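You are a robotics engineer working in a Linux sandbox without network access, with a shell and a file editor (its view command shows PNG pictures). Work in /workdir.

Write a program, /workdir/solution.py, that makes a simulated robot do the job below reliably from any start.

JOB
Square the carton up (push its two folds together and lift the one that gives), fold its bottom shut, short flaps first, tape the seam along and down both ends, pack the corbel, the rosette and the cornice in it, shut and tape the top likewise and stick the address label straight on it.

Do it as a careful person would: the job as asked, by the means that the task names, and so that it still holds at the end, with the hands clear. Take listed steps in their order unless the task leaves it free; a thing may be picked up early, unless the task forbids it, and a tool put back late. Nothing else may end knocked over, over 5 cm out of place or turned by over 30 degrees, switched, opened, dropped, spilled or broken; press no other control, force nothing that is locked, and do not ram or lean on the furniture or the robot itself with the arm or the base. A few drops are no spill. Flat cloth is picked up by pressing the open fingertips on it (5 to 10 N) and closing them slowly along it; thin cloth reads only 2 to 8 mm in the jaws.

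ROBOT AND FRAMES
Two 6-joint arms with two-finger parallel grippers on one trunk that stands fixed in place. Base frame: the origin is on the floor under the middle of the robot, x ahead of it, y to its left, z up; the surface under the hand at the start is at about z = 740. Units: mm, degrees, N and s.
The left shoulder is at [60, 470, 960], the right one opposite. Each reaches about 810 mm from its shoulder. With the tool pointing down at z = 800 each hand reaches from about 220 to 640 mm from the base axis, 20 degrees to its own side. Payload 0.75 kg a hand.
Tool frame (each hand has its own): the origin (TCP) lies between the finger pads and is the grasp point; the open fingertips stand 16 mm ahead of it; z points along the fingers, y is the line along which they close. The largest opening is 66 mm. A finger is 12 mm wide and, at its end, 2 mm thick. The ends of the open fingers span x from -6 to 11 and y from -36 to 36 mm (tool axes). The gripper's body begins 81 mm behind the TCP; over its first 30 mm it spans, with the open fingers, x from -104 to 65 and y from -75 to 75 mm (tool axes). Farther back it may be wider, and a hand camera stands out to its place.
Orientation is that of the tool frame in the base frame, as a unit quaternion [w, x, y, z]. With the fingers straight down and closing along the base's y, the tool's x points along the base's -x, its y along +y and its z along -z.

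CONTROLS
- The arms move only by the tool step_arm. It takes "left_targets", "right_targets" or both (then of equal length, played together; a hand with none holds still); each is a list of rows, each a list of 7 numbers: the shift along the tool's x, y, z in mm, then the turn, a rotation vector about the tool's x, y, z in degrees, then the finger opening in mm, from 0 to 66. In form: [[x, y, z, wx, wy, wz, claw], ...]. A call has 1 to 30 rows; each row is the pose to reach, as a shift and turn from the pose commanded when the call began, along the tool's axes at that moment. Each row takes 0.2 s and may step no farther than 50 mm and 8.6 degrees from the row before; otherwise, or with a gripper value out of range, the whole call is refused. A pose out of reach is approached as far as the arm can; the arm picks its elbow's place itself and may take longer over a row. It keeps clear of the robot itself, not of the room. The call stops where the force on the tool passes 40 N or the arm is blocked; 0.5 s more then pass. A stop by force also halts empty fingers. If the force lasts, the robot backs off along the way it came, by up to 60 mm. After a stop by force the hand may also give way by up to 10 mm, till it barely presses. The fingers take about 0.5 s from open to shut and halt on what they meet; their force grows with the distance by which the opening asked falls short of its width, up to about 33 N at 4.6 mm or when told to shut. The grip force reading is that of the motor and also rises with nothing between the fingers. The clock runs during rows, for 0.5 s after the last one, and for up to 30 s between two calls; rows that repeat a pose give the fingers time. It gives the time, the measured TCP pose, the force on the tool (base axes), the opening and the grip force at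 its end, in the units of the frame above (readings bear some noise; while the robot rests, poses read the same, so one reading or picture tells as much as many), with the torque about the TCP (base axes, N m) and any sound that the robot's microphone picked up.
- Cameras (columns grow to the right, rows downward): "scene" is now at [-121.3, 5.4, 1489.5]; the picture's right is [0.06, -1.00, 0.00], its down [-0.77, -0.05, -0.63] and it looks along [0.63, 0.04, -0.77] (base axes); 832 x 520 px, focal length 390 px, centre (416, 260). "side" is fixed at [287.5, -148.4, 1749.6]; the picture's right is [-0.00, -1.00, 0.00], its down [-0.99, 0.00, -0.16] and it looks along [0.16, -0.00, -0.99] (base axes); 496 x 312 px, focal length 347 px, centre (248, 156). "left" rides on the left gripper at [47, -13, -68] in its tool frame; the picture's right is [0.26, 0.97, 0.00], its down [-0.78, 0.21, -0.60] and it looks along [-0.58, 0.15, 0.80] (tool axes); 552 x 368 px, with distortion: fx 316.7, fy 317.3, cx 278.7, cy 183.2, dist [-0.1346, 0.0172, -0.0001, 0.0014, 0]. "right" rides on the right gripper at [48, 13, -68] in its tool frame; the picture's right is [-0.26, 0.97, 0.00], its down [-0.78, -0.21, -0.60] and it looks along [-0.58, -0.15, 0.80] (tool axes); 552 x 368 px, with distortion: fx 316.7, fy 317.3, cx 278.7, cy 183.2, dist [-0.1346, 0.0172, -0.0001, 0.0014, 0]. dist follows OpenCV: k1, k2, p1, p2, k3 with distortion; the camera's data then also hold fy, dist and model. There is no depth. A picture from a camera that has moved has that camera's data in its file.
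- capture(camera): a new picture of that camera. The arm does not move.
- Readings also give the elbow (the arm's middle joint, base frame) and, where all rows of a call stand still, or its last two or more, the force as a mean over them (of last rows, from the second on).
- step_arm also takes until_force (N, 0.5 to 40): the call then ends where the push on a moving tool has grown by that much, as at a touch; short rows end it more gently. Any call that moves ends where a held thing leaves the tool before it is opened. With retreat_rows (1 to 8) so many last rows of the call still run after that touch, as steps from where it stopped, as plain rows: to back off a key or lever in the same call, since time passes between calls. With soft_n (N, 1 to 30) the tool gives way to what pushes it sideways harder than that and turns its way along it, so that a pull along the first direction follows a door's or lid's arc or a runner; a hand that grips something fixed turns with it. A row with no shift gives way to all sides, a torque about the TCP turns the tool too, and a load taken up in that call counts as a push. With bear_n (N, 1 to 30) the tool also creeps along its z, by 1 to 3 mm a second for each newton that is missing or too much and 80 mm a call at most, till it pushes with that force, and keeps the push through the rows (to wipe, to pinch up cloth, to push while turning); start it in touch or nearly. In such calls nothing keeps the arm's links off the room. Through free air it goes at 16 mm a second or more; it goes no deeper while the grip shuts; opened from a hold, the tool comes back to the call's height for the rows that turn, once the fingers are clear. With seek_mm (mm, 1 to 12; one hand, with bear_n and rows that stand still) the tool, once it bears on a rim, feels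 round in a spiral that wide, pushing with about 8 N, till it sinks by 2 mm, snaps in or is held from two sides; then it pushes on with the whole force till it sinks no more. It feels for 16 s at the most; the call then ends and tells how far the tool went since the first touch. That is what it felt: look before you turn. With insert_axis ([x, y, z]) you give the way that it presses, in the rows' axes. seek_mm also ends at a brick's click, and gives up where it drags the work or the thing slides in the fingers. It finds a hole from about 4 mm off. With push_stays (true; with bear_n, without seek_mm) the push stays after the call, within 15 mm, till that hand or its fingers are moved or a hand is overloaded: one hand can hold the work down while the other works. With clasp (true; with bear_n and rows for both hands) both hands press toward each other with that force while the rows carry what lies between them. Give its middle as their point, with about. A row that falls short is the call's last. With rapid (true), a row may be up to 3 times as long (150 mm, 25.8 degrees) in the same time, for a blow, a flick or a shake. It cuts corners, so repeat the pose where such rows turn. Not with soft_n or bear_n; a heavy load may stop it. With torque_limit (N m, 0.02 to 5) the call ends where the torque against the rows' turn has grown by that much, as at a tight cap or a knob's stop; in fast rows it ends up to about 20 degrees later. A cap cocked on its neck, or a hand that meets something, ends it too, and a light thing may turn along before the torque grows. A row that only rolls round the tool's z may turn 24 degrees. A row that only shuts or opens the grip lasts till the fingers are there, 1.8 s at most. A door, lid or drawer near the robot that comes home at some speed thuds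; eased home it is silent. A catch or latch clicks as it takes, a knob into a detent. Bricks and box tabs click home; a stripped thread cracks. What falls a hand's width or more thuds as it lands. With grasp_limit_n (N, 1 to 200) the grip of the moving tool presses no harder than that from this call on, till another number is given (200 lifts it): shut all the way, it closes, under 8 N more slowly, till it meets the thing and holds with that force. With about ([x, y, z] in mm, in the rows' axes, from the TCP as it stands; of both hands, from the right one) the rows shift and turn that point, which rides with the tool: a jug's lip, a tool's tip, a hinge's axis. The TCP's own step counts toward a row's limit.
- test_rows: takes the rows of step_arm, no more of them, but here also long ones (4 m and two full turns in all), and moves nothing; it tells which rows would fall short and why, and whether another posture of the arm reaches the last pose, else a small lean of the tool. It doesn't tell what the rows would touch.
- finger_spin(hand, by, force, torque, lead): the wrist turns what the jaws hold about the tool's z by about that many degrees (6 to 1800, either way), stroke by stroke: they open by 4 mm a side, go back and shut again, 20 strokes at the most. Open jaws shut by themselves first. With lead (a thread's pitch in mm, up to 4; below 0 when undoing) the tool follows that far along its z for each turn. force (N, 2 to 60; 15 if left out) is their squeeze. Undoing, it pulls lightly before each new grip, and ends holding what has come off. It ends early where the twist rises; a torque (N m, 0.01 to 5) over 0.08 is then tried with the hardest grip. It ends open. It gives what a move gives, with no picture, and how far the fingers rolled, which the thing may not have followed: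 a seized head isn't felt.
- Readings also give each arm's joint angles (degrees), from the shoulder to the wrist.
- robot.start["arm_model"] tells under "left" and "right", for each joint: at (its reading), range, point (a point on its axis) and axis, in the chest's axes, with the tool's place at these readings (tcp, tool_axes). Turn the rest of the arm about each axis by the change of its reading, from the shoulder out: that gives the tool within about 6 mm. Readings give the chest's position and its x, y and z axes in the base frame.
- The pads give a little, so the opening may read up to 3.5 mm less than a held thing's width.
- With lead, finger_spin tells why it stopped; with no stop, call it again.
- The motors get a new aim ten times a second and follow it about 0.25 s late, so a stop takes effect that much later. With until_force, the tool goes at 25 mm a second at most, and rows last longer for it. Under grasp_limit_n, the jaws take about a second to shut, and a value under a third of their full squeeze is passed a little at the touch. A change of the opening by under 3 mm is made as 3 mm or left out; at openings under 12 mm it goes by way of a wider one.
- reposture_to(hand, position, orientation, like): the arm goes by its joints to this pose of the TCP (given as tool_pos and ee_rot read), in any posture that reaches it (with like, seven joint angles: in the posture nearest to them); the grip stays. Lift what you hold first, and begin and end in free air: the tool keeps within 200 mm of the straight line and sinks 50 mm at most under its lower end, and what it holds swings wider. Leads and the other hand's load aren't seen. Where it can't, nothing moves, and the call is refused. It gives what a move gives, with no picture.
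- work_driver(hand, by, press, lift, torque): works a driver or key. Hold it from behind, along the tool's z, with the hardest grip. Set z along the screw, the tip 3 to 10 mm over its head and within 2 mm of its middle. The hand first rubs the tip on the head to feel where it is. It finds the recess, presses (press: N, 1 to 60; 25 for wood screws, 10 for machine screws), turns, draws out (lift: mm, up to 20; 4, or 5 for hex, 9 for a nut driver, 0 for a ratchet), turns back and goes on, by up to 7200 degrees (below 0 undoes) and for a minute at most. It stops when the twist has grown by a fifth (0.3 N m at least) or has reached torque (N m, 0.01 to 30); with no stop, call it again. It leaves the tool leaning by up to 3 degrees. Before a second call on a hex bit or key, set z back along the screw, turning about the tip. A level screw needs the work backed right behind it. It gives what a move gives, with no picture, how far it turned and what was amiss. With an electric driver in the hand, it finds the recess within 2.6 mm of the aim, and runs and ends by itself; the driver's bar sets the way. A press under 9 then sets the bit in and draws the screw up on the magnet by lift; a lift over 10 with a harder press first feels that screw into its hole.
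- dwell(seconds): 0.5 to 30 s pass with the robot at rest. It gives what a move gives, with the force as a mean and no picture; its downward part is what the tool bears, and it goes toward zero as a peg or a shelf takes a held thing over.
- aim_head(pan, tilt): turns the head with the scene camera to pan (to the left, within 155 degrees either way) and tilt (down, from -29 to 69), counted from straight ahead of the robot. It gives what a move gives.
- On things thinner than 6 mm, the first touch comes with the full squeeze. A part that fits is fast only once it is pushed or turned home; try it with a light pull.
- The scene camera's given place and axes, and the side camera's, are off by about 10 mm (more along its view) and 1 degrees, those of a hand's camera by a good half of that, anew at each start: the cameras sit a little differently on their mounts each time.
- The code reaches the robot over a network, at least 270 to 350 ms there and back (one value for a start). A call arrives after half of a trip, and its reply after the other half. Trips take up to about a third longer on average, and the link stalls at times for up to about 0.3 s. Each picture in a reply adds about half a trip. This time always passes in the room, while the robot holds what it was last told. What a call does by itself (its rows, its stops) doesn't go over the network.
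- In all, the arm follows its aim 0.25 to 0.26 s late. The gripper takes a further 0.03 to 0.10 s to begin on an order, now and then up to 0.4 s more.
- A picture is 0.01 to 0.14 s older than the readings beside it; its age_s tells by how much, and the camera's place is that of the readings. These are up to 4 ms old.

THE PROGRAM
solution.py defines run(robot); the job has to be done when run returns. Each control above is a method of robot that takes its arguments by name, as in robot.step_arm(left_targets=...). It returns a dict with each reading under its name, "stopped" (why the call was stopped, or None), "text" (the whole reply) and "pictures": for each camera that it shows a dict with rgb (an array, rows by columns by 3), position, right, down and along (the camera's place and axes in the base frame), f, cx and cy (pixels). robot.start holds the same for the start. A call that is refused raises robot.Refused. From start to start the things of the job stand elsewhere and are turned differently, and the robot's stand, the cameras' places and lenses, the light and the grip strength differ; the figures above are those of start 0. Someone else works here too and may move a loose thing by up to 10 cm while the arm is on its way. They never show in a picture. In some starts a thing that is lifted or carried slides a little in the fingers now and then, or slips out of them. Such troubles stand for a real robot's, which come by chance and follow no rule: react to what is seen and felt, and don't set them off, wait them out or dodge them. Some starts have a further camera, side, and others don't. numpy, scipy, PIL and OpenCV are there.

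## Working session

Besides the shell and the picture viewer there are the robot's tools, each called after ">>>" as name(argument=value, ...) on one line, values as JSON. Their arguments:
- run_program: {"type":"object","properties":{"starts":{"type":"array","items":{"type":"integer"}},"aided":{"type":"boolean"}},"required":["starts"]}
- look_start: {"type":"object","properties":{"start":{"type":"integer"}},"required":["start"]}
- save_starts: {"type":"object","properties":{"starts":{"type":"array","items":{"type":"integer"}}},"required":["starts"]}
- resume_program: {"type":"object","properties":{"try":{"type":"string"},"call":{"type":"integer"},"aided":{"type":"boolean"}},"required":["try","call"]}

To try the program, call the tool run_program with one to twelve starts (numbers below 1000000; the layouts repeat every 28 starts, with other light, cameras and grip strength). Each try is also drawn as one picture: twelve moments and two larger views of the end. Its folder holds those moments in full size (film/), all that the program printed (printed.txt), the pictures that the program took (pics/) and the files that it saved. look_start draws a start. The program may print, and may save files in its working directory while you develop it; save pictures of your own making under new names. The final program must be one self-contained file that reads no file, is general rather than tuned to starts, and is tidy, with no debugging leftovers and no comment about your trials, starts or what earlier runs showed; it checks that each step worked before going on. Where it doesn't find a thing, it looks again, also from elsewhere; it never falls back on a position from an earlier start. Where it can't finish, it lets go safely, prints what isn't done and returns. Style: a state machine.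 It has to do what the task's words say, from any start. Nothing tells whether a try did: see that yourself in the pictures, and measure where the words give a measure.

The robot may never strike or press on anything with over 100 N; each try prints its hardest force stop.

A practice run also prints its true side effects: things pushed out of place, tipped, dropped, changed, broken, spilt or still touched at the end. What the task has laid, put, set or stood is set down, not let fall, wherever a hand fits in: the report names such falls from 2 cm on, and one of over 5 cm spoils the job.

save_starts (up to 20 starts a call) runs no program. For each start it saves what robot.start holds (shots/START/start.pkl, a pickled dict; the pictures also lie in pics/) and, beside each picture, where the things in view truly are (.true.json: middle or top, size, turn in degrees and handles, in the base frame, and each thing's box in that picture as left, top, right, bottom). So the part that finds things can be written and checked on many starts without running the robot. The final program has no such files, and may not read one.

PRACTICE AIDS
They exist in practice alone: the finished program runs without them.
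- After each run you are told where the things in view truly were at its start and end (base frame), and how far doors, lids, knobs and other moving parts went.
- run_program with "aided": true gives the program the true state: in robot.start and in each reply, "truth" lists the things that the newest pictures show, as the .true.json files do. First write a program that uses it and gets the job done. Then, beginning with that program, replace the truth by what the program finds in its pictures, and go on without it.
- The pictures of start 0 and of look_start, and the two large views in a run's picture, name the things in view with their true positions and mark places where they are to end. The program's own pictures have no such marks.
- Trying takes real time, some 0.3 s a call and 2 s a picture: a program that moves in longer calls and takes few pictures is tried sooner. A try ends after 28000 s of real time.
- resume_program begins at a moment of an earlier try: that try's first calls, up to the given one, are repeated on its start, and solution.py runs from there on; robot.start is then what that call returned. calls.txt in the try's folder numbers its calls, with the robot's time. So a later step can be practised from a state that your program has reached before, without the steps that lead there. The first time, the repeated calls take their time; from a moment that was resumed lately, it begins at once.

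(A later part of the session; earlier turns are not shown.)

```bash
cd /workdir; wc -l src/*.py; cat mk.sh; cat src/job.py
```

```text
    36 src/cam.py
   185 src/dev.py
   246 src/eyes.py
   226 src/fit.py
   386 src/job.py
   369 src/job2.py
   129 src/job3.py
   166 src/kin.py
   264 src/rig.py
    59 src/shapes.py
    84 src/space.py
   108 src/ways.py
  2258 total
#!/bin/bash
# experiment build: library + job + dev harness + stdin
cd /workdir; cat src/kin.py src/cam.py src/space.py src/fit.py src/shapes.py src/rig.py src/eyes.py src/ways.py src/job.py src/job2.py src/job3.py src/dev.py - > solution.py; python3 -m py_compile solution.py


REST = {"left": tip((330, 400, 1030), aim(-10, 10)), "right": tip((330, -490, 1030), aim(0, 10))}
HEIGHT = {"carton": TABLE, "gun": TABLE + 29, "cornice": TABLE, "rosette": TABLE, "corbel": TABLE, "label": TABLE + 75}
SLOT = {"corbel": (0, -130), "rosette": (55, 0), "cornice": (0, 115)}
WIDTH = {"corbel": 42.0, "rosette": 52.0, "cornice": 44.0}
SHIFTS = {"corbel": (0, -14, 14, -26), "rosette": (0, -8, -14), "cornice": (0, -18, 18, -34)}
# For packing each piece: the grasp's shift and lean, the fingertips' place along the carton and under its rim, their tilt.
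PACKING = {"corbel": (24, 14, 48, -60, 14), "rosette": (21, 12, -3, -70, 0), "cornice": (37, 26, -3, -63, 0)}
LYING = pose(np.zeros(3), np.c_[-EY, EZ, -EX])
CAMERA_STAND = pose(vec(30, 0, -85))
GUN_DROOP, GUN_HEEL = 42, vec(13, 0, -29)
GUN_GRASP, GUN_HOLD = pose(vec(-192, 32, 1)), pose(vec(-195, 32, -3), from_rotvec(vec(1, -47, -3)) @ aim(180))


class Grasp:
    """A way to take a piece by its long sides: from which end, how far along it, and how askew, leant and tilted."""

    def __init__(self, hand, end, shift, askew, lean, tilt):
        self.hand, self.end, self.shift, self.askew, self.lean, self.tilt = hand, end, shift, askew, lean, tilt
        self.height = 6.0 + 32 * abs(cs(tilt)[1]) + 0.04 * lean
        self.cost = abs(askew) / 2.5 + abs(lean - 12) / 7 + abs(tilt) / 1.2 + abs(shift) / 9

    def on(self, place):
        s, n = self.shift * vec(*cs(self.end))
        return Frame(place).tip(s, n, self.height, self.end + self.askew, self.lean, 0, self.tilt)

    def holding(self, foot, heading):
        """The tool's pose with the piece standing level at foot, the fingers leaning toward heading."""
        return Frame(placed(*foot, heading)).tip(self.shift, 0, self.height, 0, self.lean)


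def over_deck(arm, T):
    """A pose raised as far as the robot keeps its fingers from its own deck."""
    return raised(T, max(0.0, DECK + 8 - tip_of(arm.as_read(T))[2])) if T[0, 3] < 190 else T


class Job:
    """The state machine: each state does a step, checks it and names the next state."""

    def __init__(self, robot):
        self.rig = Rig(robot)
        self.eyes = Eyes(self.rig)
        self.ways = Ways(self.rig, self.eyes)
        self.left, self.right = self.rig.left, self.rig.right
        self.state, self.failures, self.packed = "survey", {}, []
        self.gun_home = self.gun_hold = self.label_grasp = None

    def step(self):
        try:
            self.state = getattr(self, self.state)()
        except Trouble as trouble:
            self.failures[self.state] = self.failures.get(self.state, 0) + 1
            raise

    # Looking

    def rest(self, *hands):
        for hand in hands or SIDE:
            if gap(self.rig.arms[hand].want, REST[hand])[0] > 30:
                self.ways.transit(hand, REST[hand], grip=66, within=8)

    def view_from(self, hand, point, back=190.0, height=950.0):
        """Holds a hand's camera where it overlooks a point."""
        heading = bearing(hand, point)
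        radius = np.clip(np.hypot(*(point - shoulder(hand))[:2]) - back, 230, 470)
        self.ways.transit(hand, tip((*(shoulder(hand)[:2] + radius * vec(*cs(heading))), height), aim(heading, 14)), grip=66, within=8)

    def vantages(self):
        """Takes one picture of the table after another, from ever other places."""
        self.rest()
        for pan, tilt in ((-8, 53), (-25, 48), (10, 48)):
            self.rig.robot.aim_head(pan=pan, tilt=tilt)
            yield self.eyes.glance("scene")
        self.rig.robot.aim_head(pan=-8, tilt=53)
        for hand, point in (("right", (560, -450)), ("right", (480, -150)), ("left", (520, 0)), ("left", (300, 0))):
            self.view_from(hand, vec(*point, TABLE), 260, 1000)
            yield self.eyes.glance(hand)
            self.rest()

    def find(self, *names):
        missing = list(names)
        for name in names:
            self.eyes.forget(name)
        for _ in self.vantages():
            missing = [name for name in missing if not (self.eyes.search(name, HEIGHT[name])
                                                        or name in ITEMS and self.eyes.search(name, DECK))]
            if not missing:
                return
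        raise Trouble("cannot find the " + ", the ".join(missing))

    def survey(self):
        for hand in SIDE:
            if not self.eyes.calibrate(hand, Camera(self.rig.robot.start["pictures"][hand])):
                self.rest(hand)
                self.eyes.calibrate(hand, self.rig.look(hand))
        self.find(*SOUGHT)
        for hand in SIDE:
            self.view_from(hand, self.eyes.places["carton"][:3, 3])
            if "carton" not in self.eyes.look(hand, *SOUGHT):
                raise Trouble("the carton is not where it was seen")
            self.rest(hand)
        self.eyes.look("scene", *SOUGHT)
        self.gun_home = Frame(self.eyes.places["gun"]).T
        self.ways.edge = Chart(self.eyes.view, TABLE, [ROBOT_DECK]).near_edge()
        self.ways.back = max([self.ways.edge + 465] + [self.eyes.places[name][0, 3] + 70 for name in ITEMS])
        return "clear_table"

    # Handling the pieces

    def choose_grasp(self, name, place, hands, shifts, leans, usable):
        grasps = [Grasp(*g) for g in itertools.product(hands, range(0, 360, 90 if name == "rosette" else 180), shifts,
                                                       (0, -7, 7, -14, 14), leans, (0, -6, 6))]
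        table, *others = self.ways.obstacles(None, name)
        near, close = [[s for s in others if clearance(place[None, None, :3, 3], [s]) < d] for d in (280, 80)]
        strained = None
        for grasp in sorted(grasps, key=lambda g: g.cost):
            hand, T = grasp.hand, grasp.on(place)
            arm, poses = self.rig.arms[hand], [T, T @ CAMERA_STAND, T @ pose(-40 * EZ)]
            if clearance(apply(T, OPEN_FINGERS)[None], close) > 5 and all(at_ease(arm, P, 3.5) for P in poses[:2]) \
                    and self.ways.room(hand, [T], 66, [table], False) > 12 and self.ways.room(hand, poses, 66, near).min() > 5 \
                    and usable(grasp):
                if all(at_ease(arm, P) for P in poses[:2]):
                    return grasp
                strained = strained or grasp
        return strained

    def sight(self, hand, name, stand):
        """Brings a hand to the pose that stand gives for a thing's place, and makes sure of that place from there."""
        for _ in range(3):
            self.ways.transit(hand, stand(self.eyes.places[name]), grip=66, within=4)
            if not self.eyes.look(hand, name):
                break
            if gap(self.rig.arms[hand].at, stand(self.eyes.places[name]))[0] < 25:
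                return True
        self.find(name)
        return False

    def take(self, name, grasp):
        """Picks a piece up; False if it turns out to be elsewhere."""
        rig, hand, arm = self.rig, grasp.hand, self.rig.arms[grasp.hand]
        if not self.sight(hand, name, lambda place: grasp.on(place) @ CAMERA_STAND):
            return False
        rig.go(**{hand: grasp.on(self.eyes.places[name]) @ pose(vec(5, 0, -48))}, speed=100, within=3)
        self.eyes.look(hand, name)
        T = over_deck(arm, grasp.on(self.eyes.places[name]))
        rig.go(**{hand: T @ pose(-30 * EZ)}, speed=80, within=1)
        stop = rig.move(**{hand: T}, speed=60, hold=1, may_stop=True) or (inv(arm.at) @ T)[2, 3] > 7
        if not stop:
            rig.settle(hand, within=3, rounds=2)
        if stop or not WIDTH[name] - 6 < rig.fingers(hand, 0) < WIDTH[name] + 8:
            rig.fingers(hand, 66)
            rig.move(**{hand: arm.want @ pose(-60 * EZ)}, speed=80)
            raise Trouble(f"the grip missed the {name}")
        hold = inv(grasp.holding(np.zeros(3), grasp.end))
        arm.cargo, arm.load = apply(hold, np.vstack([s.corners for s in ITEMS[name].solids])), 1.0
        self.eyes.forget(name)
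        rig.go(**{hand: lifted(arm, arm.want, 45)}, speed=100, within=9)
        return True

    def put(self, hand, T):
        """Sets what a hand holds down at T, coming from above."""
        arm = self.rig.arms[hand]
        self.rig.go(**{hand: raised(T, 14)}, speed=90)
        self.rig.move(**{hand: over_deck(arm, T)}, speed=40, hold=1, may_stop=True)
        arm.cargo, arm.load = np.zeros((0, 3)), 0.0
        self.rig.fingers(hand, 66)

    def parking(self, name, grasp):
        """The heading at which a hand can stand a piece in its slot on the deck; None if there is none."""
        hand = grasp.hand
        solids = [s for other, T in self.eyes.places.items() if other in ITEMS and other != name and T[2, 3] > DECK - 20
                  for s in [block((-55, 55), (-26, 26), (0, 40)).moved(T)]]
        for askew in (0, 18, -18, 34, -34, 50, -50):
            T = grasp.holding(vec(*SLOT[name], DECK), askew - 90 * SIDE[hand])
            if at_ease(self.rig.arms[hand], T) and self.ways.room(hand, [T, T @ CAMERA_STAND], 66, solids).min() > 10:
                return askew - 90 * SIDE[hand]
        return None

    def park(self, name, grasp):
        hand, foot = grasp.hand, vec(*SLOT[name], DECK)
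        self.eyes.relax(hand)
        heading = self.parking(name, grasp) or -120 * SIDE[hand]
        T = grasp.holding(foot, heading)
        self.ways.transit(hand, lifted(self.rig.arms[hand], T, 55), within=9)
        if self.rig.arms[hand].opening < WIDTH[name] - 8:
            raise Trouble(f"the {name} slipped out")
        self.put(hand, T)
        self.eyes.expect(name, placed(*foot, heading - grasp.end), lying(5, 4))
        self.rig.go(**{hand: [T @ pose(-50 * EZ), T @ CAMERA_STAND]}, speed=120, within=9)
        if not self.eyes.look(hand, name):
            self.find(name)

    def parking_grasp(self, name, place):
        return self.choose_grasp(name, place, SIDE, SHIFTS[name], (2, 8, 14, 20, 26, 32, 38, 42, 46, 50),
                                 lambda grasp: self.parking(name, grasp))

    def pusher(self, name, place, direction, length):
        """A hand, and its pose beside a piece, from which the fingertips can push it that far in a direction."""
        way, solids = vec(*cs(direction), 0), self.ways.obstacles(None)
        for aside, lean, askew, hand in itertools.product((0, -13, 13), (26, 36, 44, 50), (0, 45, -45, 90, -90), SIDE):
            line = place[:3, 3] + aside * np.cross(EZ, way) + 12 * EZ - 100 * way
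            start = placed(*(line + (nearest(ITEMS[name].at(place), line, way[None])[0] - 13) * way), direction)
            arm, T = self.rig.arms[hand], Frame(start).tip(0, 0, 2, askew, lean, 0, -askew / 4.5)
            poses = [T, raised(T, 55), shifted(T, (length + 13) * way)]
            if all(at_ease(arm, P, 3) for P in poses) and self.ways.room(hand, poses[:2], 0, solids).min() > 0:
                return hand, inv(place) @ T
        return None

    def shove(self, name):
        """Pushes a piece that no grasp fits along the table to where one does."""
        rig, place, solids = self.rig, self.eyes.places[name], self.ways.obstacles(None, name)
        corners, choices = np.vstack([s.corners for s in ITEMS[name].at(place)]) + 4 * EZ, []
        for direction, length in itertools.product(range(70, 291, 20), (30, 60)):
            way = length * vec(*cs(direction), 0)
            room = clearance(np.array([corners + way * u for u in (0.5, 1)]), solids[1:]).min()
            pusher = room > 0 and corners[:, 0].mean() + way[0] > self.ways.edge + 45 and self.pusher(name, place, direction, length)
            if pusher:
                grasp = self.parking_grasp(name, shifted(place, way))
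                choices.append((0.3 * min(room, 15) - (grasp.cost if grasp else 30 + 0.1 * way[0]), way, *pusher))
        if not choices:
            raise Trouble(f"the {name} is out of reach")
        _, way, hand, stand = max(choices, key=lambda choice: choice[0])
        if not self.sight(hand, name, lambda place: raised(place @ stand, 55)):
            return
        place = self.eyes.places[name]
        rig.go(**{hand: raised(place @ stand, 50)}, grips={hand: 0}, hold=2)
        rig.go(**{hand: place @ stand}, speed=60)
        end = shifted(place @ stand, way + 13 * unit(way))
        rig.move(**{hand: end}, speed=50, hold=1)
        rig.go(**{hand: [shifted(end, -12 * unit(way)), lifted(rig.arms[hand], end, 70)]}, speed=80, within=9)
        self.eyes.expect(name, shifted(place, 0.85 * way), lying(14, 18))
        self.rest()
        if not self.eyes.look("scene", name):
            self.find(name)

    def clear_table(self):
        """Stands the pieces on the robot's deck, out of the carton's way."""
        waiting = [name for name in ITEMS if self.eyes.places[name][2, 3] < DECK - 20]
        if not waiting:
            return "lay_out"
        grasps = {name: self.parking_grasp(name, self.eyes.places[name]) for name in waiting}
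        name = min(waiting, key=lambda name: grasps[name].cost if grasps[name] else 99)
        if grasps[name] is None:
            self.rest()
            self.shove(name)
        else:
            self.rest(self.rig.other(grasps[name].hand).hand)
            if self.take(name, grasps[name]):
                self.park(name, grasps[name])
        return "clear_table"

    # Squaring the carton up

    def lane(self):
        """How far to the left the carton has to be for the right hand to fit between it and the tape gun."""
        return np.clip(max(s.corners[:, 1].max() for s in GUN.at(self.eyes.places["gun"])) + 318, -125, -85)

    def lay_out(self):
        """Slides the flat carton, under the fingertips of both hands, to where there is room round it."""
        rig, eyes = self.rig, self.eyes
        self.rest()
        if "carton" not in eyes.look("scene", "carton", "gun", "label"):
            self.find("carton")
        feeder, y = FEEDER.moved(eyes.places["label"]).corners, self.lane()
        x_right = min(440, feeder[:, 0].min() - 142) if feeder[:, 1].max() > y - 195 else 440
        x_left, start = max(x_right, 432), eyes.places["carton"]
        goal = placed(max((x_left + x_right) / 2, self.ways.edge + 90), y, TABLE, math.degrees((x_right - x_left) / 360))
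        if gap(start, goal)[0] < 18 and gap(start, goal)[1] < 6:
            return "square_up"
        middle = placed(min(start[0, 3], goal[0, 3]), y, TABLE, heading_of(goal))
        places = [start] + dense([start, middle, goal], 12, 2)
        spots = {"left": vec(0, 140, 9), "right": vec(0, -110, 10.5)}
        paths = {hand: [easiest(rig.arms[hand], apply(T, spots[hand])) for T in places] for hand in SIDE}
        for hand in SIDE:
            self.ways.transit(hand, paths[hand][0] @ pose(-20 * EZ), grip=30)
        rig.drag(paths, 8)
        rig.move(raised(self.left.want, 60), raised(self.right.want, 60))
        eyes.expect("carton", goal, lying(15, 5))
        return "lay_out"

    def square_up(self):
        """Pushes the two folds together, lifts the right one till it gives, and carries it up over its wall."""
        rig, left, right = self.rig, self.left, self.right
        stands = {"left": lambda place, n, z: Frame(place).tip(0, 183 + n, z, -90, 38, -90),
                  "right": lambda place, n, z: Frame(place).tip(0, -183.5 - n, 3 + z, 90, 40)}
        places = {}
        for hand, stand in stands.items():
            if not self.sight(hand, "carton", lambda place: stand(place, 35, 60)):
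                return "lay_out"
            places[hand] = self.eyes.places["carton"]
        rig.go(*[stands[hand](places[hand], 10, 14) for hand in SIDE], grips={"left": 0, "right": 50}, speed=80)
        for hand in SIDE:
            rig.touch(hand, stands[hand](places[hand], 10, 3), (0, 0, -2), 15)
        across = Frame(places["left"]).vector(0, 1, 0)
        left.push, right.push = -4 * across - 3 * EZ, 4 * across
        rig.move(shifted(left.want, -4 * across), shifted(right.want, 16 * across + 0.5 * EZ), speed=25, hold=2)
        anchor, fold, held = left.want, tip_of(right.at), right.want[:3, :3]
        span = np.linalg.norm(fold - tip_of(left.at))
        for angle, force in ((0, 6), (4, 6), (8, 6), (12, 7), (12, 10), (12, 13), (13, 16), (14, 19), (15, 22)):
            c, s = cs(angle)
            right.push = force * (c * across - s * EZ)
            left.push = -right.push - 3 * EZ
            rig.move(anchor, tip(fold + 2 * across + span * ((1 - c) * across + s * EZ) - 2 * EZ, held), speed=40, hold=2,
                     may_stop=True)
            if np.linalg.norm(tip_of(right.at) - tip_of(left.at)) < span - 9:
                break
        else:
            raise Trouble("the fold does not give")
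        hinge = fold + 150 * across - 4 * EZ
        for angle in (45, 60, 75, 87):
            c, s = cs(angle)
            right.push = 5 * unit((210 + 150 * c) * across - 150 * s * EZ)
            left.push = -right.push * (1, 1, 0) - 2 * EZ
            rig.move(anchor, tip(hinge + 150 * (s * EZ - c * across), held), speed=40)
        right.push, left.push = 3 * across - 12 * EZ, np.zeros(3)
        rig.move(anchor, right.want, hold=2)
        place = Frame(places["left"]).T
        place[:2, 3] = (tip_of(left.at) - 108 * across)[:2]
        rig.move(left=[shifted(anchor, 25 * across + 25 * EZ), shifted(anchor, 50 * across + 110 * EZ)], speed=70)
        self.eyes.expect("carton", raised(place, 76.5) @ LYING, lying(4, 2), carton(UPRIGHT, UPRIGHT, 1))
        if not self.eyes.look("scene", "carton"):
            raise Trouble("the carton has not opened")
        return "wedge"

    def wedge(self):
        """Folds the first short bottom flap part way in, so that the carton cannot fall flat again."""
        rig, place = self.rig, self.eyes.places["carton"]

        def finger(angle, off):
            d, z = swing(angle, 55, off)
            return tip(apply(place, (d - 106.5, 10, 44 + z)), aim(angle / 7 - 25, 72))
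        fold = [finger(angle, 3) for angle in range(0, 91, 15)]
        self.ways.transit("left", raised(finger(0, 45), 50), grip=0)
        rig.go(finger(0, 25))
        self.eyes.glance("left")
        rig.move(fold, speed=60, hold=1)
        rig.move(fold[-2:1:-1] + [finger(20, 30), raised(finger(0, 45), 60)], speed=90)
        self.right.push = np.zeros(3)
        away = Frame(place).vector(1, 0, 0)
        rig.move(right=[shifted(self.right.want, 40 * away + 20 * EZ), shifted(self.right.want, 90 * away + 90 * EZ)], speed=60)
        self.eyes.expect("carton", shifted(place, 8 * away), lying(6, 3), carton((40, 0, 0, 0), UPRIGHT, 7))
        self.rest("left")
        if not self.eyes.look("scene", "carton"):
            raise Trouble("the carton has not stayed open")
        return "stand_up"

    def stand(self):
        """The place where the carton stands upside down to have its short flaps creased."""
        x = max(378, self.ways.edge + 62)
        return placed(x, -85 - 1.8 * (x - 378), TABLE + 124, -65)

    def bench(self, height):
        """The place to shut and tape the carton, swung round the left shoulder as far as the table's edge requires."""
        root = pose(shoulder("left"))
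        for angle in range(15):
            place = root @ placed(0, 0, 0, angle) @ inv(root) @ placed(378, -125, TABLE + height, -41)
            if place[0, 3] > self.ways.edge + 85:
                break
        return place

    def stand_up(self):
        """Pinches the wall that lies on top at its bottom flap and stands the carton on its other end."""
        rig, right = self.rig, self.right

        def pinch(place, back=0.0):
            lean = 90 - min(18.0, 0.25 * back)
            return tip(apply(place, (9, 75.5 + 0.12 * max(back - 80, 0), 36 + back)), aim(heading_of(place) + 90, lean, -90))
        self.ways.transit("right", pinch(self.eyes.places["carton"], 120), grip=66, within=4)
        self.eyes.align("right", "carton")
        place, goal = self.eyes.places["carton"], self.stand()
        rig.go(right=pinch(place, 105), speed=80)
        rig.go(right=[pinch(place, back) for back in (75, 50, 25, 0)], speed=80, grips={"right": 50})
        rig.fingers("right", 0)
        start, end = tip_of(right.want), apply(goal, (9, 75.5, 36))
        h0, h1 = heading_of(place) + 90, heading_of(goal) + 90
        path = [tip(start + (end - start) * u + (70 * math.sin(math.pi * u) ** 0.6 + 15 * u) * EZ,
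                    aim(h0 + (h1 - h0) * u, 90 * np.clip(1.125 - u / 0.8, 0, 1), -90)) for u in np.linspace(0, 0.999, 21)[1:]]
        right.load = 0.9
        rig.go(right=path, speed=100)
        rig.touch("right", tip(end + 3 * EZ, aim(h1, 0, -90)), (0, 0, -1.5))
        right.load = 0.0
        self.eyes.expect("carton", goal, lying(6, 3))
        if not self.eyes.look("scene", "carton"):
            raise Trouble("the carton does not stand")
        return "crease_first"
```

```bash
cd /workdir; cat src/job2.py
```

```text
    # Folding an end shut

    def rim(self):
        """Coordinates on the carton, from the level of its upper hinges."""
        return Frame(self.eyes.places["carton"], 48)

    def box(self, upper):
        """The shape of the standing carton with its upper flaps at these angles."""
        return carton(upper, SHUT if self.upright else UPRIGHT)

    def see_carton(self, upper=None, doubt=(3, 2)):
        """Makes sure that the carton stands about where it was left, and with its flaps as they are meant to be."""
        eyes = self.eyes
        if upper:
            eyes.shapes["carton"] = self.box(upper)
        eyes.loosen("carton", lying(*doubt, 0.1))
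        if not eyes.look("scene", "carton"):
            raise Trouble("the carton is not as it should be")

    def pinch_wall(self):
        """Takes the nearer long wall and its upright flap between the right fingers, unless they hold it already."""
        rig = self.rig
        if self.right.grip:
            self.ways.transit("right", self.rim().tip(5, -76.5, 115), grip=66, within=4)
            self.eyes.align("right", "carton")
            rig.go(right=self.rim().tip(5, -76.5, 85), speed=80, within=4)
            rig.go(right=self.rim().tip(5, -76.5, -10), speed=80, grips={"right": 50}, within=3)
            rig.fingers("right", 0)

    def swing_carton(self, goal, by):
        """Lifts the carton a little by the wall that the right hand pinches, turns it and sets it down at goal."""
        rig, start = self.rig, Frame(self.eyes.places["carton"]).T
        hold, by = inv(start) @ self.right.want, by + wrap(heading_of(goal) - heading_of(start), 180)
        path = [placed(*(start[:3, 3] + u * (goal - start)[:3, 3] * (1, 1, 0)), heading_of(start) + u * by) @ hold
                for u in np.linspace(0, 1, math.ceil(abs(by) / 7) + 2)]
        self.right.push = np.zeros(3)
        rig.go(right=[raised(T, 13) for T in path], speed=120, within=3)
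        rig.touch("right", raised(path[-1], 2), (0, 0, -1.5))
        self.eyes.expect("carton", goal, lying(5, 3))

    def crease(self, n, squaring):
        """Folds the near short flap in with the left hand and nips it against its wall, so that it stays shut."""
        rig, left, right = self.rig, self.left, self.right

        def straddle(inward, z):
            return self.rim().tip(inward - 105, n, z, 0, 15, 90)

        def folding(angle, radius, off):
            inward, z = swing(angle, radius, off)
            return straddle(inward - 34, z - 13)
        self.ways.transit("left", folding(0, 70, 45), grip=66, within=4)
        rig.go(folding(0, 50, 28))
        for angles in ((15, 30, 45), (60, 75, 90)):
            c, s = cs(angles[-1])
            left.push, right.push = 2.5 * self.rim().vector(c, 0, -s), self.rim().vector(-squaring, 0, 0)
            rig.move([folding(angle, 46, 3) for angle in angles], right.want, speed=60)
        left.push, right.push = -2 * EZ, np.zeros(3)
        rig.move(straddle(9, -35), right.want, speed=50)
        rig.fingers("left", 16)
        return [straddle(9, -35), straddle(9, 15), straddle(-50, 60), straddle(-75, 70)]

    def let_go(self, hand, way, opening=66):
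        self.rig.arms[hand].push = np.zeros(3)
        self.rig.fingers(hand, opening)
        self.rig.move(**{hand: way}, speed=100)

    def crease_first(self):
        self.pinch_wall()
        self.let_go("left", self.crease(-25, 2))
        self.swing_carton(self.stand(), -180)
        self.see_carton((0, 90, 0, 0))
        return "crease_second"

    def crease_second(self):
        self.pinch_wall()
        self.let_go("left", self.crease(15, 1))
        self.swing_carton(self.bench(124), 0)
        self.see_carton((90, 90, 0, 0))
        return "fold_bottom"

    def fold_far_flap(self, s=-60.0):
        """Folds the farther long flap down with the left hand, and holds it."""
        rig, left = self.rig, self.left

        def folding(angle, radius, off):
            inward, z = swing(angle, radius, off)
            return self.rim().tip(s, 75 - inward, z, 0, 32, 0, -15)
        self.ways.transit("left", folding(0, 95, 55), grip=0, within=4)
        self.eyes.align("left", "carton")
        rig.go(folding(0, 60, 30))
        force = 5.0
        for angles in ((0, 15), (30,), (45,), (60,), (75, 90)):
            left.push = -force * self.rim().vector(0, *cs(angles[-1]))
            rig.move([folding(angle, 59 - angle / 15, 5) for angle in angles], speed=60)
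            force = np.clip(force + 0.15 * self.rim().vector(0, 1, 0) @ (tip_of(left.at) - tip_of(left.want)), 4, 9)
        left.push = -10 * EZ
        rig.move(left.want, hold=2)

    def fold_near_flap(self, rim):
        """Folds the nearer long flap down with the right hand; the left one then takes both flaps over."""
        rig, left, right = self.rig, self.left, self.right

        def folding(angle, radius, off):
            inward, z = swing(angle, radius, off)
            return rim.tip(60, inward - 50, z, -90, 0, -90)
        rig.move(right=folding(0, 52, 12), speed=80)
        for angles in ((15, 30), (45, 60), (75, 90)):
            c, s = cs(angles[-1])
            right.push = 2.8 * rim.vector(0, c, -s)
            rig.move(right=[folding(angle, 50, 3) for angle in angles], speed=60)
        right.push = -8 * EZ
        rig.move(right=right.want, hold=2)
        left.push = np.zeros(3)
        rig.move(self.rim().tip(-60, 15, 18, 0, 32), speed=60)
        rig.go(self.rim().tip(-60, 0, 15, 0, 32), grips={"left": 56})
        rig.press("left", self.rim().tip(-60, 0, 5, 0, 32), 10)
        right.push = np.zeros(3)
        rig.go(right=lifted(right, shifted(right.want, rim.vector(30, 0, 0)), 60), within=9)
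        self.rest("right")
        self.see_carton(SHUT, (5, 3))

    def fold_long_flaps(self, s):
        """Folds both long flaps; the right hand, which pinches the nearer wall, holds the carton for the first."""
        self.fold_far_flap(s)
        rim = self.rim()
        rim.T = shifted(rim.T, rim.vector(0, apply(inv(rim.T), tip_of(self.right.at))[1] + 76.5, 0))
        self.let_go("right", rim.tip(50, -76, 50, -90, 0, -90), 50)
        self.fold_near_flap(rim)
        return "tape"

    def fold_bottom(self):
        self.pinch_wall()
        return self.fold_long_flaps(-60)

    def refold(self):
        """Presses down again the long flaps that have sprung up."""
        self.fold_far_flap()
        self.ways.transit("right", self.rim().tip(60, -62, 100, -90, 0, -90), grip=50, within=4)
        self.fold_near_flap(self.rim())
        return "tape"

    # Taping

    def gun_arc(self, home):
        """The tool's poses as it tips the lying gun up about its roller: first pivoting in the fingers, then with them."""
        def poses(askew):
            place = home @ placed(*GUN_GRASP[:3, 3], askew) @ pose(-GUN_GRASP[:3, 3])
            for angle in (0, 8, 16, 25, 34, GUN_DROOP, 52, 61, 70):
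                held = min(angle, GUN_DROOP)
                x, y, z = [(GUN_HEEL + turn(EY, a) @ (GUN_GRASP[:3, 3] - GUN_HEEL))[k] for k, a in enumerate((held, held, angle))]
                yield place @ pose(vec(x, y, z + 0.15 * (angle - held)), turn(EY, angle - held) @ aim(180))
        for askew in sorted(range(-18, 19, 2), key=abs):
            path = list(poses(askew))
            read = [self.right.as_read(T) for T in [raised(path[0], 110)] + path]
            if follow("right", read, posture("right", read[0]))[0] > 2.5:
                return path
        raise Trouble("the tape gun is out of reach")

    def take_gun(self):
        """Picks the gun up by its handle, so that it hangs from the fingers at the angle for taping."""
        rig, right, eyes = self.rig, self.right, self.eyes
        if not any(self.sight("right", "gun", lambda place: raised(self.gun_arc(Frame(place).T)[0], 110)) for _ in range(3)):
            raise Trouble("the tape gun does not stay put")
        if self.gun_hold is None and gap(self.gun_home, eyes.places["gun"])[0] > 25:
            self.gun_home = Frame(eyes.places["gun"]).T
        path = self.gun_arc(Frame(eyes.places["gun"]).T)
        rig.go(right=raised(path[0], 35), speed=100, grips={"right": 56})
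        rig.go(right=path[0], speed=80, within=3)
        if not 17 < rig.fingers("right", 0, grasp_limit_n=16) < 30:
            raise Trouble("the grip missed the tape gun")
        eyes.forget("gun")
        right.load = 1.5
        rig.move(right=path[1:6], speed=80, hold=1)
        rig.fingers("right", 0, grasp_limit_n=200)
        self.gun_hold, right.load, right.cargo = GUN_HOLD, 3.0, apply(inv(GUN_HOLD), np.vstack([s.corners for s in GUN.solids]))
        rig.move(right=path[6:] + [raised(path[-1], 40)], speed=100)

    def hold_gun(self, place):
        self.gun_hold = inv(place) @ self.right.at
        self.right.point = inv(self.gun_hold)[:3, 3]

    def see_gun(self, doubt, sure, *sources):
        """Whether the gun shows in the right hand; it is then known better how it sits there.

        The roller's place is taken as known along the direction sure.
        """
        eyes, right = self.eyes, self.right
        place, sure = right.at @ inv(self.gun_hold), np.r_[sure, 0, 0, 0]
        spread = lever(place[:3, 3] - right.at[:3, 3]) @ along(right.at[:3, :3]) @ np.diag(doubt * vec(1, 0.7, 1, 1.2, 1.4, 1.2))
        P = spread @ spread.T
        eyes.expect("gun", place, P - np.outer(P @ sure, P @ sure) / (sure @ P @ sure + 2))
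        seen = [name for source in sources for name in eyes.look(source, "carton", "gun")]
        self.hold_gun(eyes.places.pop("gun"))
        return "gun" in seen

    def tape(self):
        """Rolls the tape up the far end, along the seam and down the near end, and tears it off."""
        rig, left, right, lag = self.rig, self.left, self.right, np.zeros(3)

        def gun(s, z, pitch):
            """The roller at a point over the seam; the gun is canted so that pressing keeps it against the hand."""
            c, k = cs(pitch)
            axes = np.c_[(k, 0, -c), (c, 0, k), (0, -1, 0)] @ turn(EY, np.interp(pitch, (-30, 20, 60), (0, 2, 4)))
            return self.rim().T @ pose(vec(s, 0, 3 + z) - lag, axes) @ self.gun_hold

        def roller():
            return apply(inv(self.rim().T) @ right.at, right.point) - 3 * EZ

        def roll(push, *stations, **options):
            right.push = self.rim().vector(*push)
            rig.move(right=[gun(*station) for station in stations], **options)

        def correct(shift):
            self.hold_gun(shifted(right.at @ inv(self.gun_hold), self.rim().vector(*shift)))

        def feel(push, station):
            """Bears on a face, which tells by how much the gun gives in the fingers."""
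            roll(push, station, speed=40, hold=2)
            way = vec(1, 0, -0.5) if push[0] < 0 else unit(push)
            correct(way * np.clip((vec(station[0], 0, station[1]) - roller()) @ push / (way @ push), -20, 20))
            lag[1] = np.clip(lag[1] + 0.5 * roller()[1], -15, 15)

        def steer(sure, trust):
            """Looks where the roller is on the face that it touches; trust is what counts of that along s, n and z."""
            before = roller()
            self.see_gun(2.5, self.rim().vector(*sure), "scene")
            correct((before - roller()) * (1 - vec(*trust)))

        def lay(push, start, *stations):
            """Rolls along a face, and once more and harder if that is not heard to pay tape out."""
            for more in (1.0, 1.35):
                rig.sounds = []
                feel(more * vec(*push), start)
                roll(more * vec(*push), start, *stations, speed=40)
                if right.opening < 15:
                    raise Trouble("the tape gun slipped out")
                if "rip" in rig.sounds:
                    return True
            return False

        def to_edge(push, stations, beyond):
            """Rolls on till the face ends."""
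            for station in stations:
                roll(push, station, speed=40, hold=1)
                if beyond(*roller()):
                    return station
            raise Trouble("the roller does not come over the edge")
        self.take_gun()
        self.ways.transit("right", gun(150, 22, -28), within=3)
        if not self.see_gun(4, np.zeros(3), "scene", "left"):
            raise Trouble("the tape gun is not in the hand")
        rig.go(right=gun(140, -27, -30))
        feel((-3.5, 0, 0), (121, -30, -30))
        steer(EX, (0, 1, 0.6))
        lay((-5.5, 0, 0), (121, -30, -30), (121, -6, -30))
        height = to_edge((-5.5, 0, 0), [(121, z, -32) for z in range(7, 48, 7)], lambda s, n, z: s < 106)[1]
        roll((0, 0, 0), (92, height, -28), speed=180)
        roll((0, 0, 0), (92, 20, 0), speed=100)
        feel((0, 0, -3.5), (90, 11, 0))
        steer(EZ, (0.8, 1, 0))
        if not lay((0, 0, -5.5), (88, 11, 0), (35, 11, -6)):
            raise Trouble("the tape does not stick")
        left.push = np.zeros(3)
        rig.move(self.rim().tip(-60, 0, 28, 0, 32), speed=60)
        rig.go([self.rim().tip(-60, 50, 30, 0, 32), self.rim().tip(-55, 52, 30, -50, 55)], grips={"left": 0})
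        rig.press("left", self.rim().tip(-55, 52, 13, -50, 55), 13)
        for start, end in itertools.pairwise([(35, 11, -6), (-5, 11, 6), (-48, 11, 12), (-88, 11, 18)]):
            lay((0, 0, -5.5), start, end)
            steer(EZ, (0.7, 0.7, 0))
        to_edge((0, 0, -5.5), [(s, 11, 20) for s in range(-100, -160, -8)], lambda s, n, z: s < -111 or z < 2)
        lag[:] = 0
        roll((0, 0, 0), (-132, 4, 25), (-138, 0, 55), (-138, -18, 62), speed=70)
        rig.settle("right", within=4, rounds=2)
        steer(EX, (0, 1, 0.4))
        roll((0, 0, 0), (-131, -18, 62), speed=70)
        feel((3.5, 0, 0), (-121, -18, 62))
        lay((5.5, 0, 0), (-121, -18, 62), (-121, -54, 62))
        if roller()[2] > -45:
            roll((5.5, 0, 0), (-121, -64, 62), speed=40, hold=1)
        roll((0, 0, 0), (-135, -55, 55), (-170, 10, 20), (-140, 90, 0), speed=60)
        left.push, right.point = np.zeros(3), np.zeros(3)
        rig.move([raised(left.want, 15), shifted(left.want, self.rim().vector(-30, 90, 70))], speed=100)
        self.rest("left")
        self.put_gun_back()
        return "check_tape"

    def put_gun_back(self):
        rig, right = self.rig, self.right
        self.eyes.relax("right")
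        path = self.gun_arc(self.gun_home)[::-1]
        self.ways.transit("right", raised(path[0], 40), within=4)
        rig.move(right=path[:4], speed=100)
        right.load, right.cargo = 1.5, np.zeros((0, 3))
        rig.move(right=path[4:], speed=60, hold=1, grasp_limit_n=16)
        right.load = 0.0
        rig.fingers("right", 56, grasp_limit_n=200)
        rig.go(right=raised(right.want, 110), grips={"right": 66}, within=9)
        self.eyes.expect("gun", self.gun_home, lying(8, 6))
        if not self.eyes.look("right", "gun"):
            self.find("gun")
        if gap(self.gun_home, self.eyes.places["gun"])[0] < 25:
            self.gun_hold = None

    def tape_tint(self, spots):
        """For each spot (s, z) of the seam's line: how much more orange than the card beside it the last picture shows it."""
        view, rim = self.eyes.view, self.rim()
        points = np.array([[rim.point(s, n, z) for n in (-10, -5, 0, 5, 10, -52, -46, -40, 40, 46, 52)] for s, z in spots])
        tints = view.camera.sample(points, view.log) @ np.float32([1, 0, -1])
        tints[view.camera.sample(points, view.free) < 0.5] = np.nan
        return tints[:, :5].mean(1) - np.fmin(tints[:, 5:8].mean(1), tints[:, 8:].mean(1))

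    def check_tape(self):
        """Looks at the seam and at both ends."""
        self.ways.transit("right", self.rim().tip(215, 0, 45, 180), within=9)
        self.eyes.align("right", "carton")
        far = self.tape_tint([(108, z) for z in range(-14, -46, -4)])
        self.rest()
        self.see_carton(SHUT, (8, 4))
        seam = self.tape_tint([(s, 4) for s in range(-94, 96, 4)])
        near = self.tape_tint([(-108, z) for z in range(-14, -46, -4)])
        if any((tints.reshape(-1, 4).mean(1) < least).any() for tints, least in ((seam, 0.2), (near, 0.08), (far, 0.08))):
            raise Trouble("the tape does not run all the way")
        return "take_label" if self.upright else "turn_over"

    # Turning the carton over

    def turn_over(self):
        """Clasps the carton by its ends, brings it square to the robot and turns it over between the hands."""
        rig, left, right = self.rig, self.left, self.right

        def clasp(middle, heading, lean, roll=0.0, half=108.0):
            ends, half = Frame(placed(*middle, heading)), half + 5 * cs(lean)[0]
            return ends.tip(-half, 0, 0, 0, lean, roll), ends.tip(half, 0, 0, 180, lean, -roll)

        def carry(force, *stations, **options):
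            way = vec(*cs(stations[-1][1]), 0)
            left.push, right.push = force * way, -force * way
            rig.move(*zip(*[clasp(*station) for station in stations]), **options)

        def stands():
            return self.rim().point(0, 0, -51), self.rim().heading
        for hand, T in zip(SIDE, clasp(stands()[0] + 90 * EZ, stands()[1], 35, 0, 175)):
            self.ways.transit(hand, T, grip=66, within=4)
            self.eyes.align(hand, "carton")
        (start, heading), goal = stands(), vec(max(395, self.ways.edge + 85), self.lane(), TABLE + 121)
        rig.go(*clasp(start, heading, 35, 0, 125))
        carry(5, (start, heading, 35), speed=30)
        for part in np.split(np.linspace(0, 1, 13)[1:], 3):
            carry(5, *[(start + (goal - start) * u, heading + (-90 - heading) * u, 35) for u in part], speed=60)
        carry(0, (goal, -90, 35, 0, 125))
        self.eyes.expect("carton", placed(*goal[:2], TABLE + 124, -90), lying(14, 4))
        self.see_carton()
        start, heading = stands()
        rig.go(*zip(*[clasp(start + 30 * EZ, heading, lean, roll, 140) for lean, roll in
                      ((50, 0), (70, 0), (70, -45), (70, -90), (70, -135), (70, -180))]))
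        rig.go(*clasp(start, heading, 70, -180, 123))
        carry(8, (start, heading, 70, -180), speed=30)
        top, low = vec(*goal[:2], 925), vec(*goal[:2], TABLE + 53)
        carry(8, (start + 30 * EZ, heading, 70, -180), (top, -90, 90, -180), speed=80)
        carry(8, *[(top, -90, 90, roll) for roll in range(-170, 1, 10)], speed=130)
        carry(8, (top, -90, 70), (low + 15 * EZ, -90, 70), speed=80)
        carry(8, (low, -90, 70), speed=30)
        carry(0, (low + 5 * EZ, -90, 70, 0, 126), speed=60)
        rig.go(*clasp(low + 150 * EZ, -90, 60, 0, 160), within=9)
        self.eyes.expect("carton", placed(*low[:2], TABLE + 51, -90), lying(10, 4), carton(UPRIGHT, SHUT))
        self.see_carton()
        self.upright = True
        return "to_bench"
```

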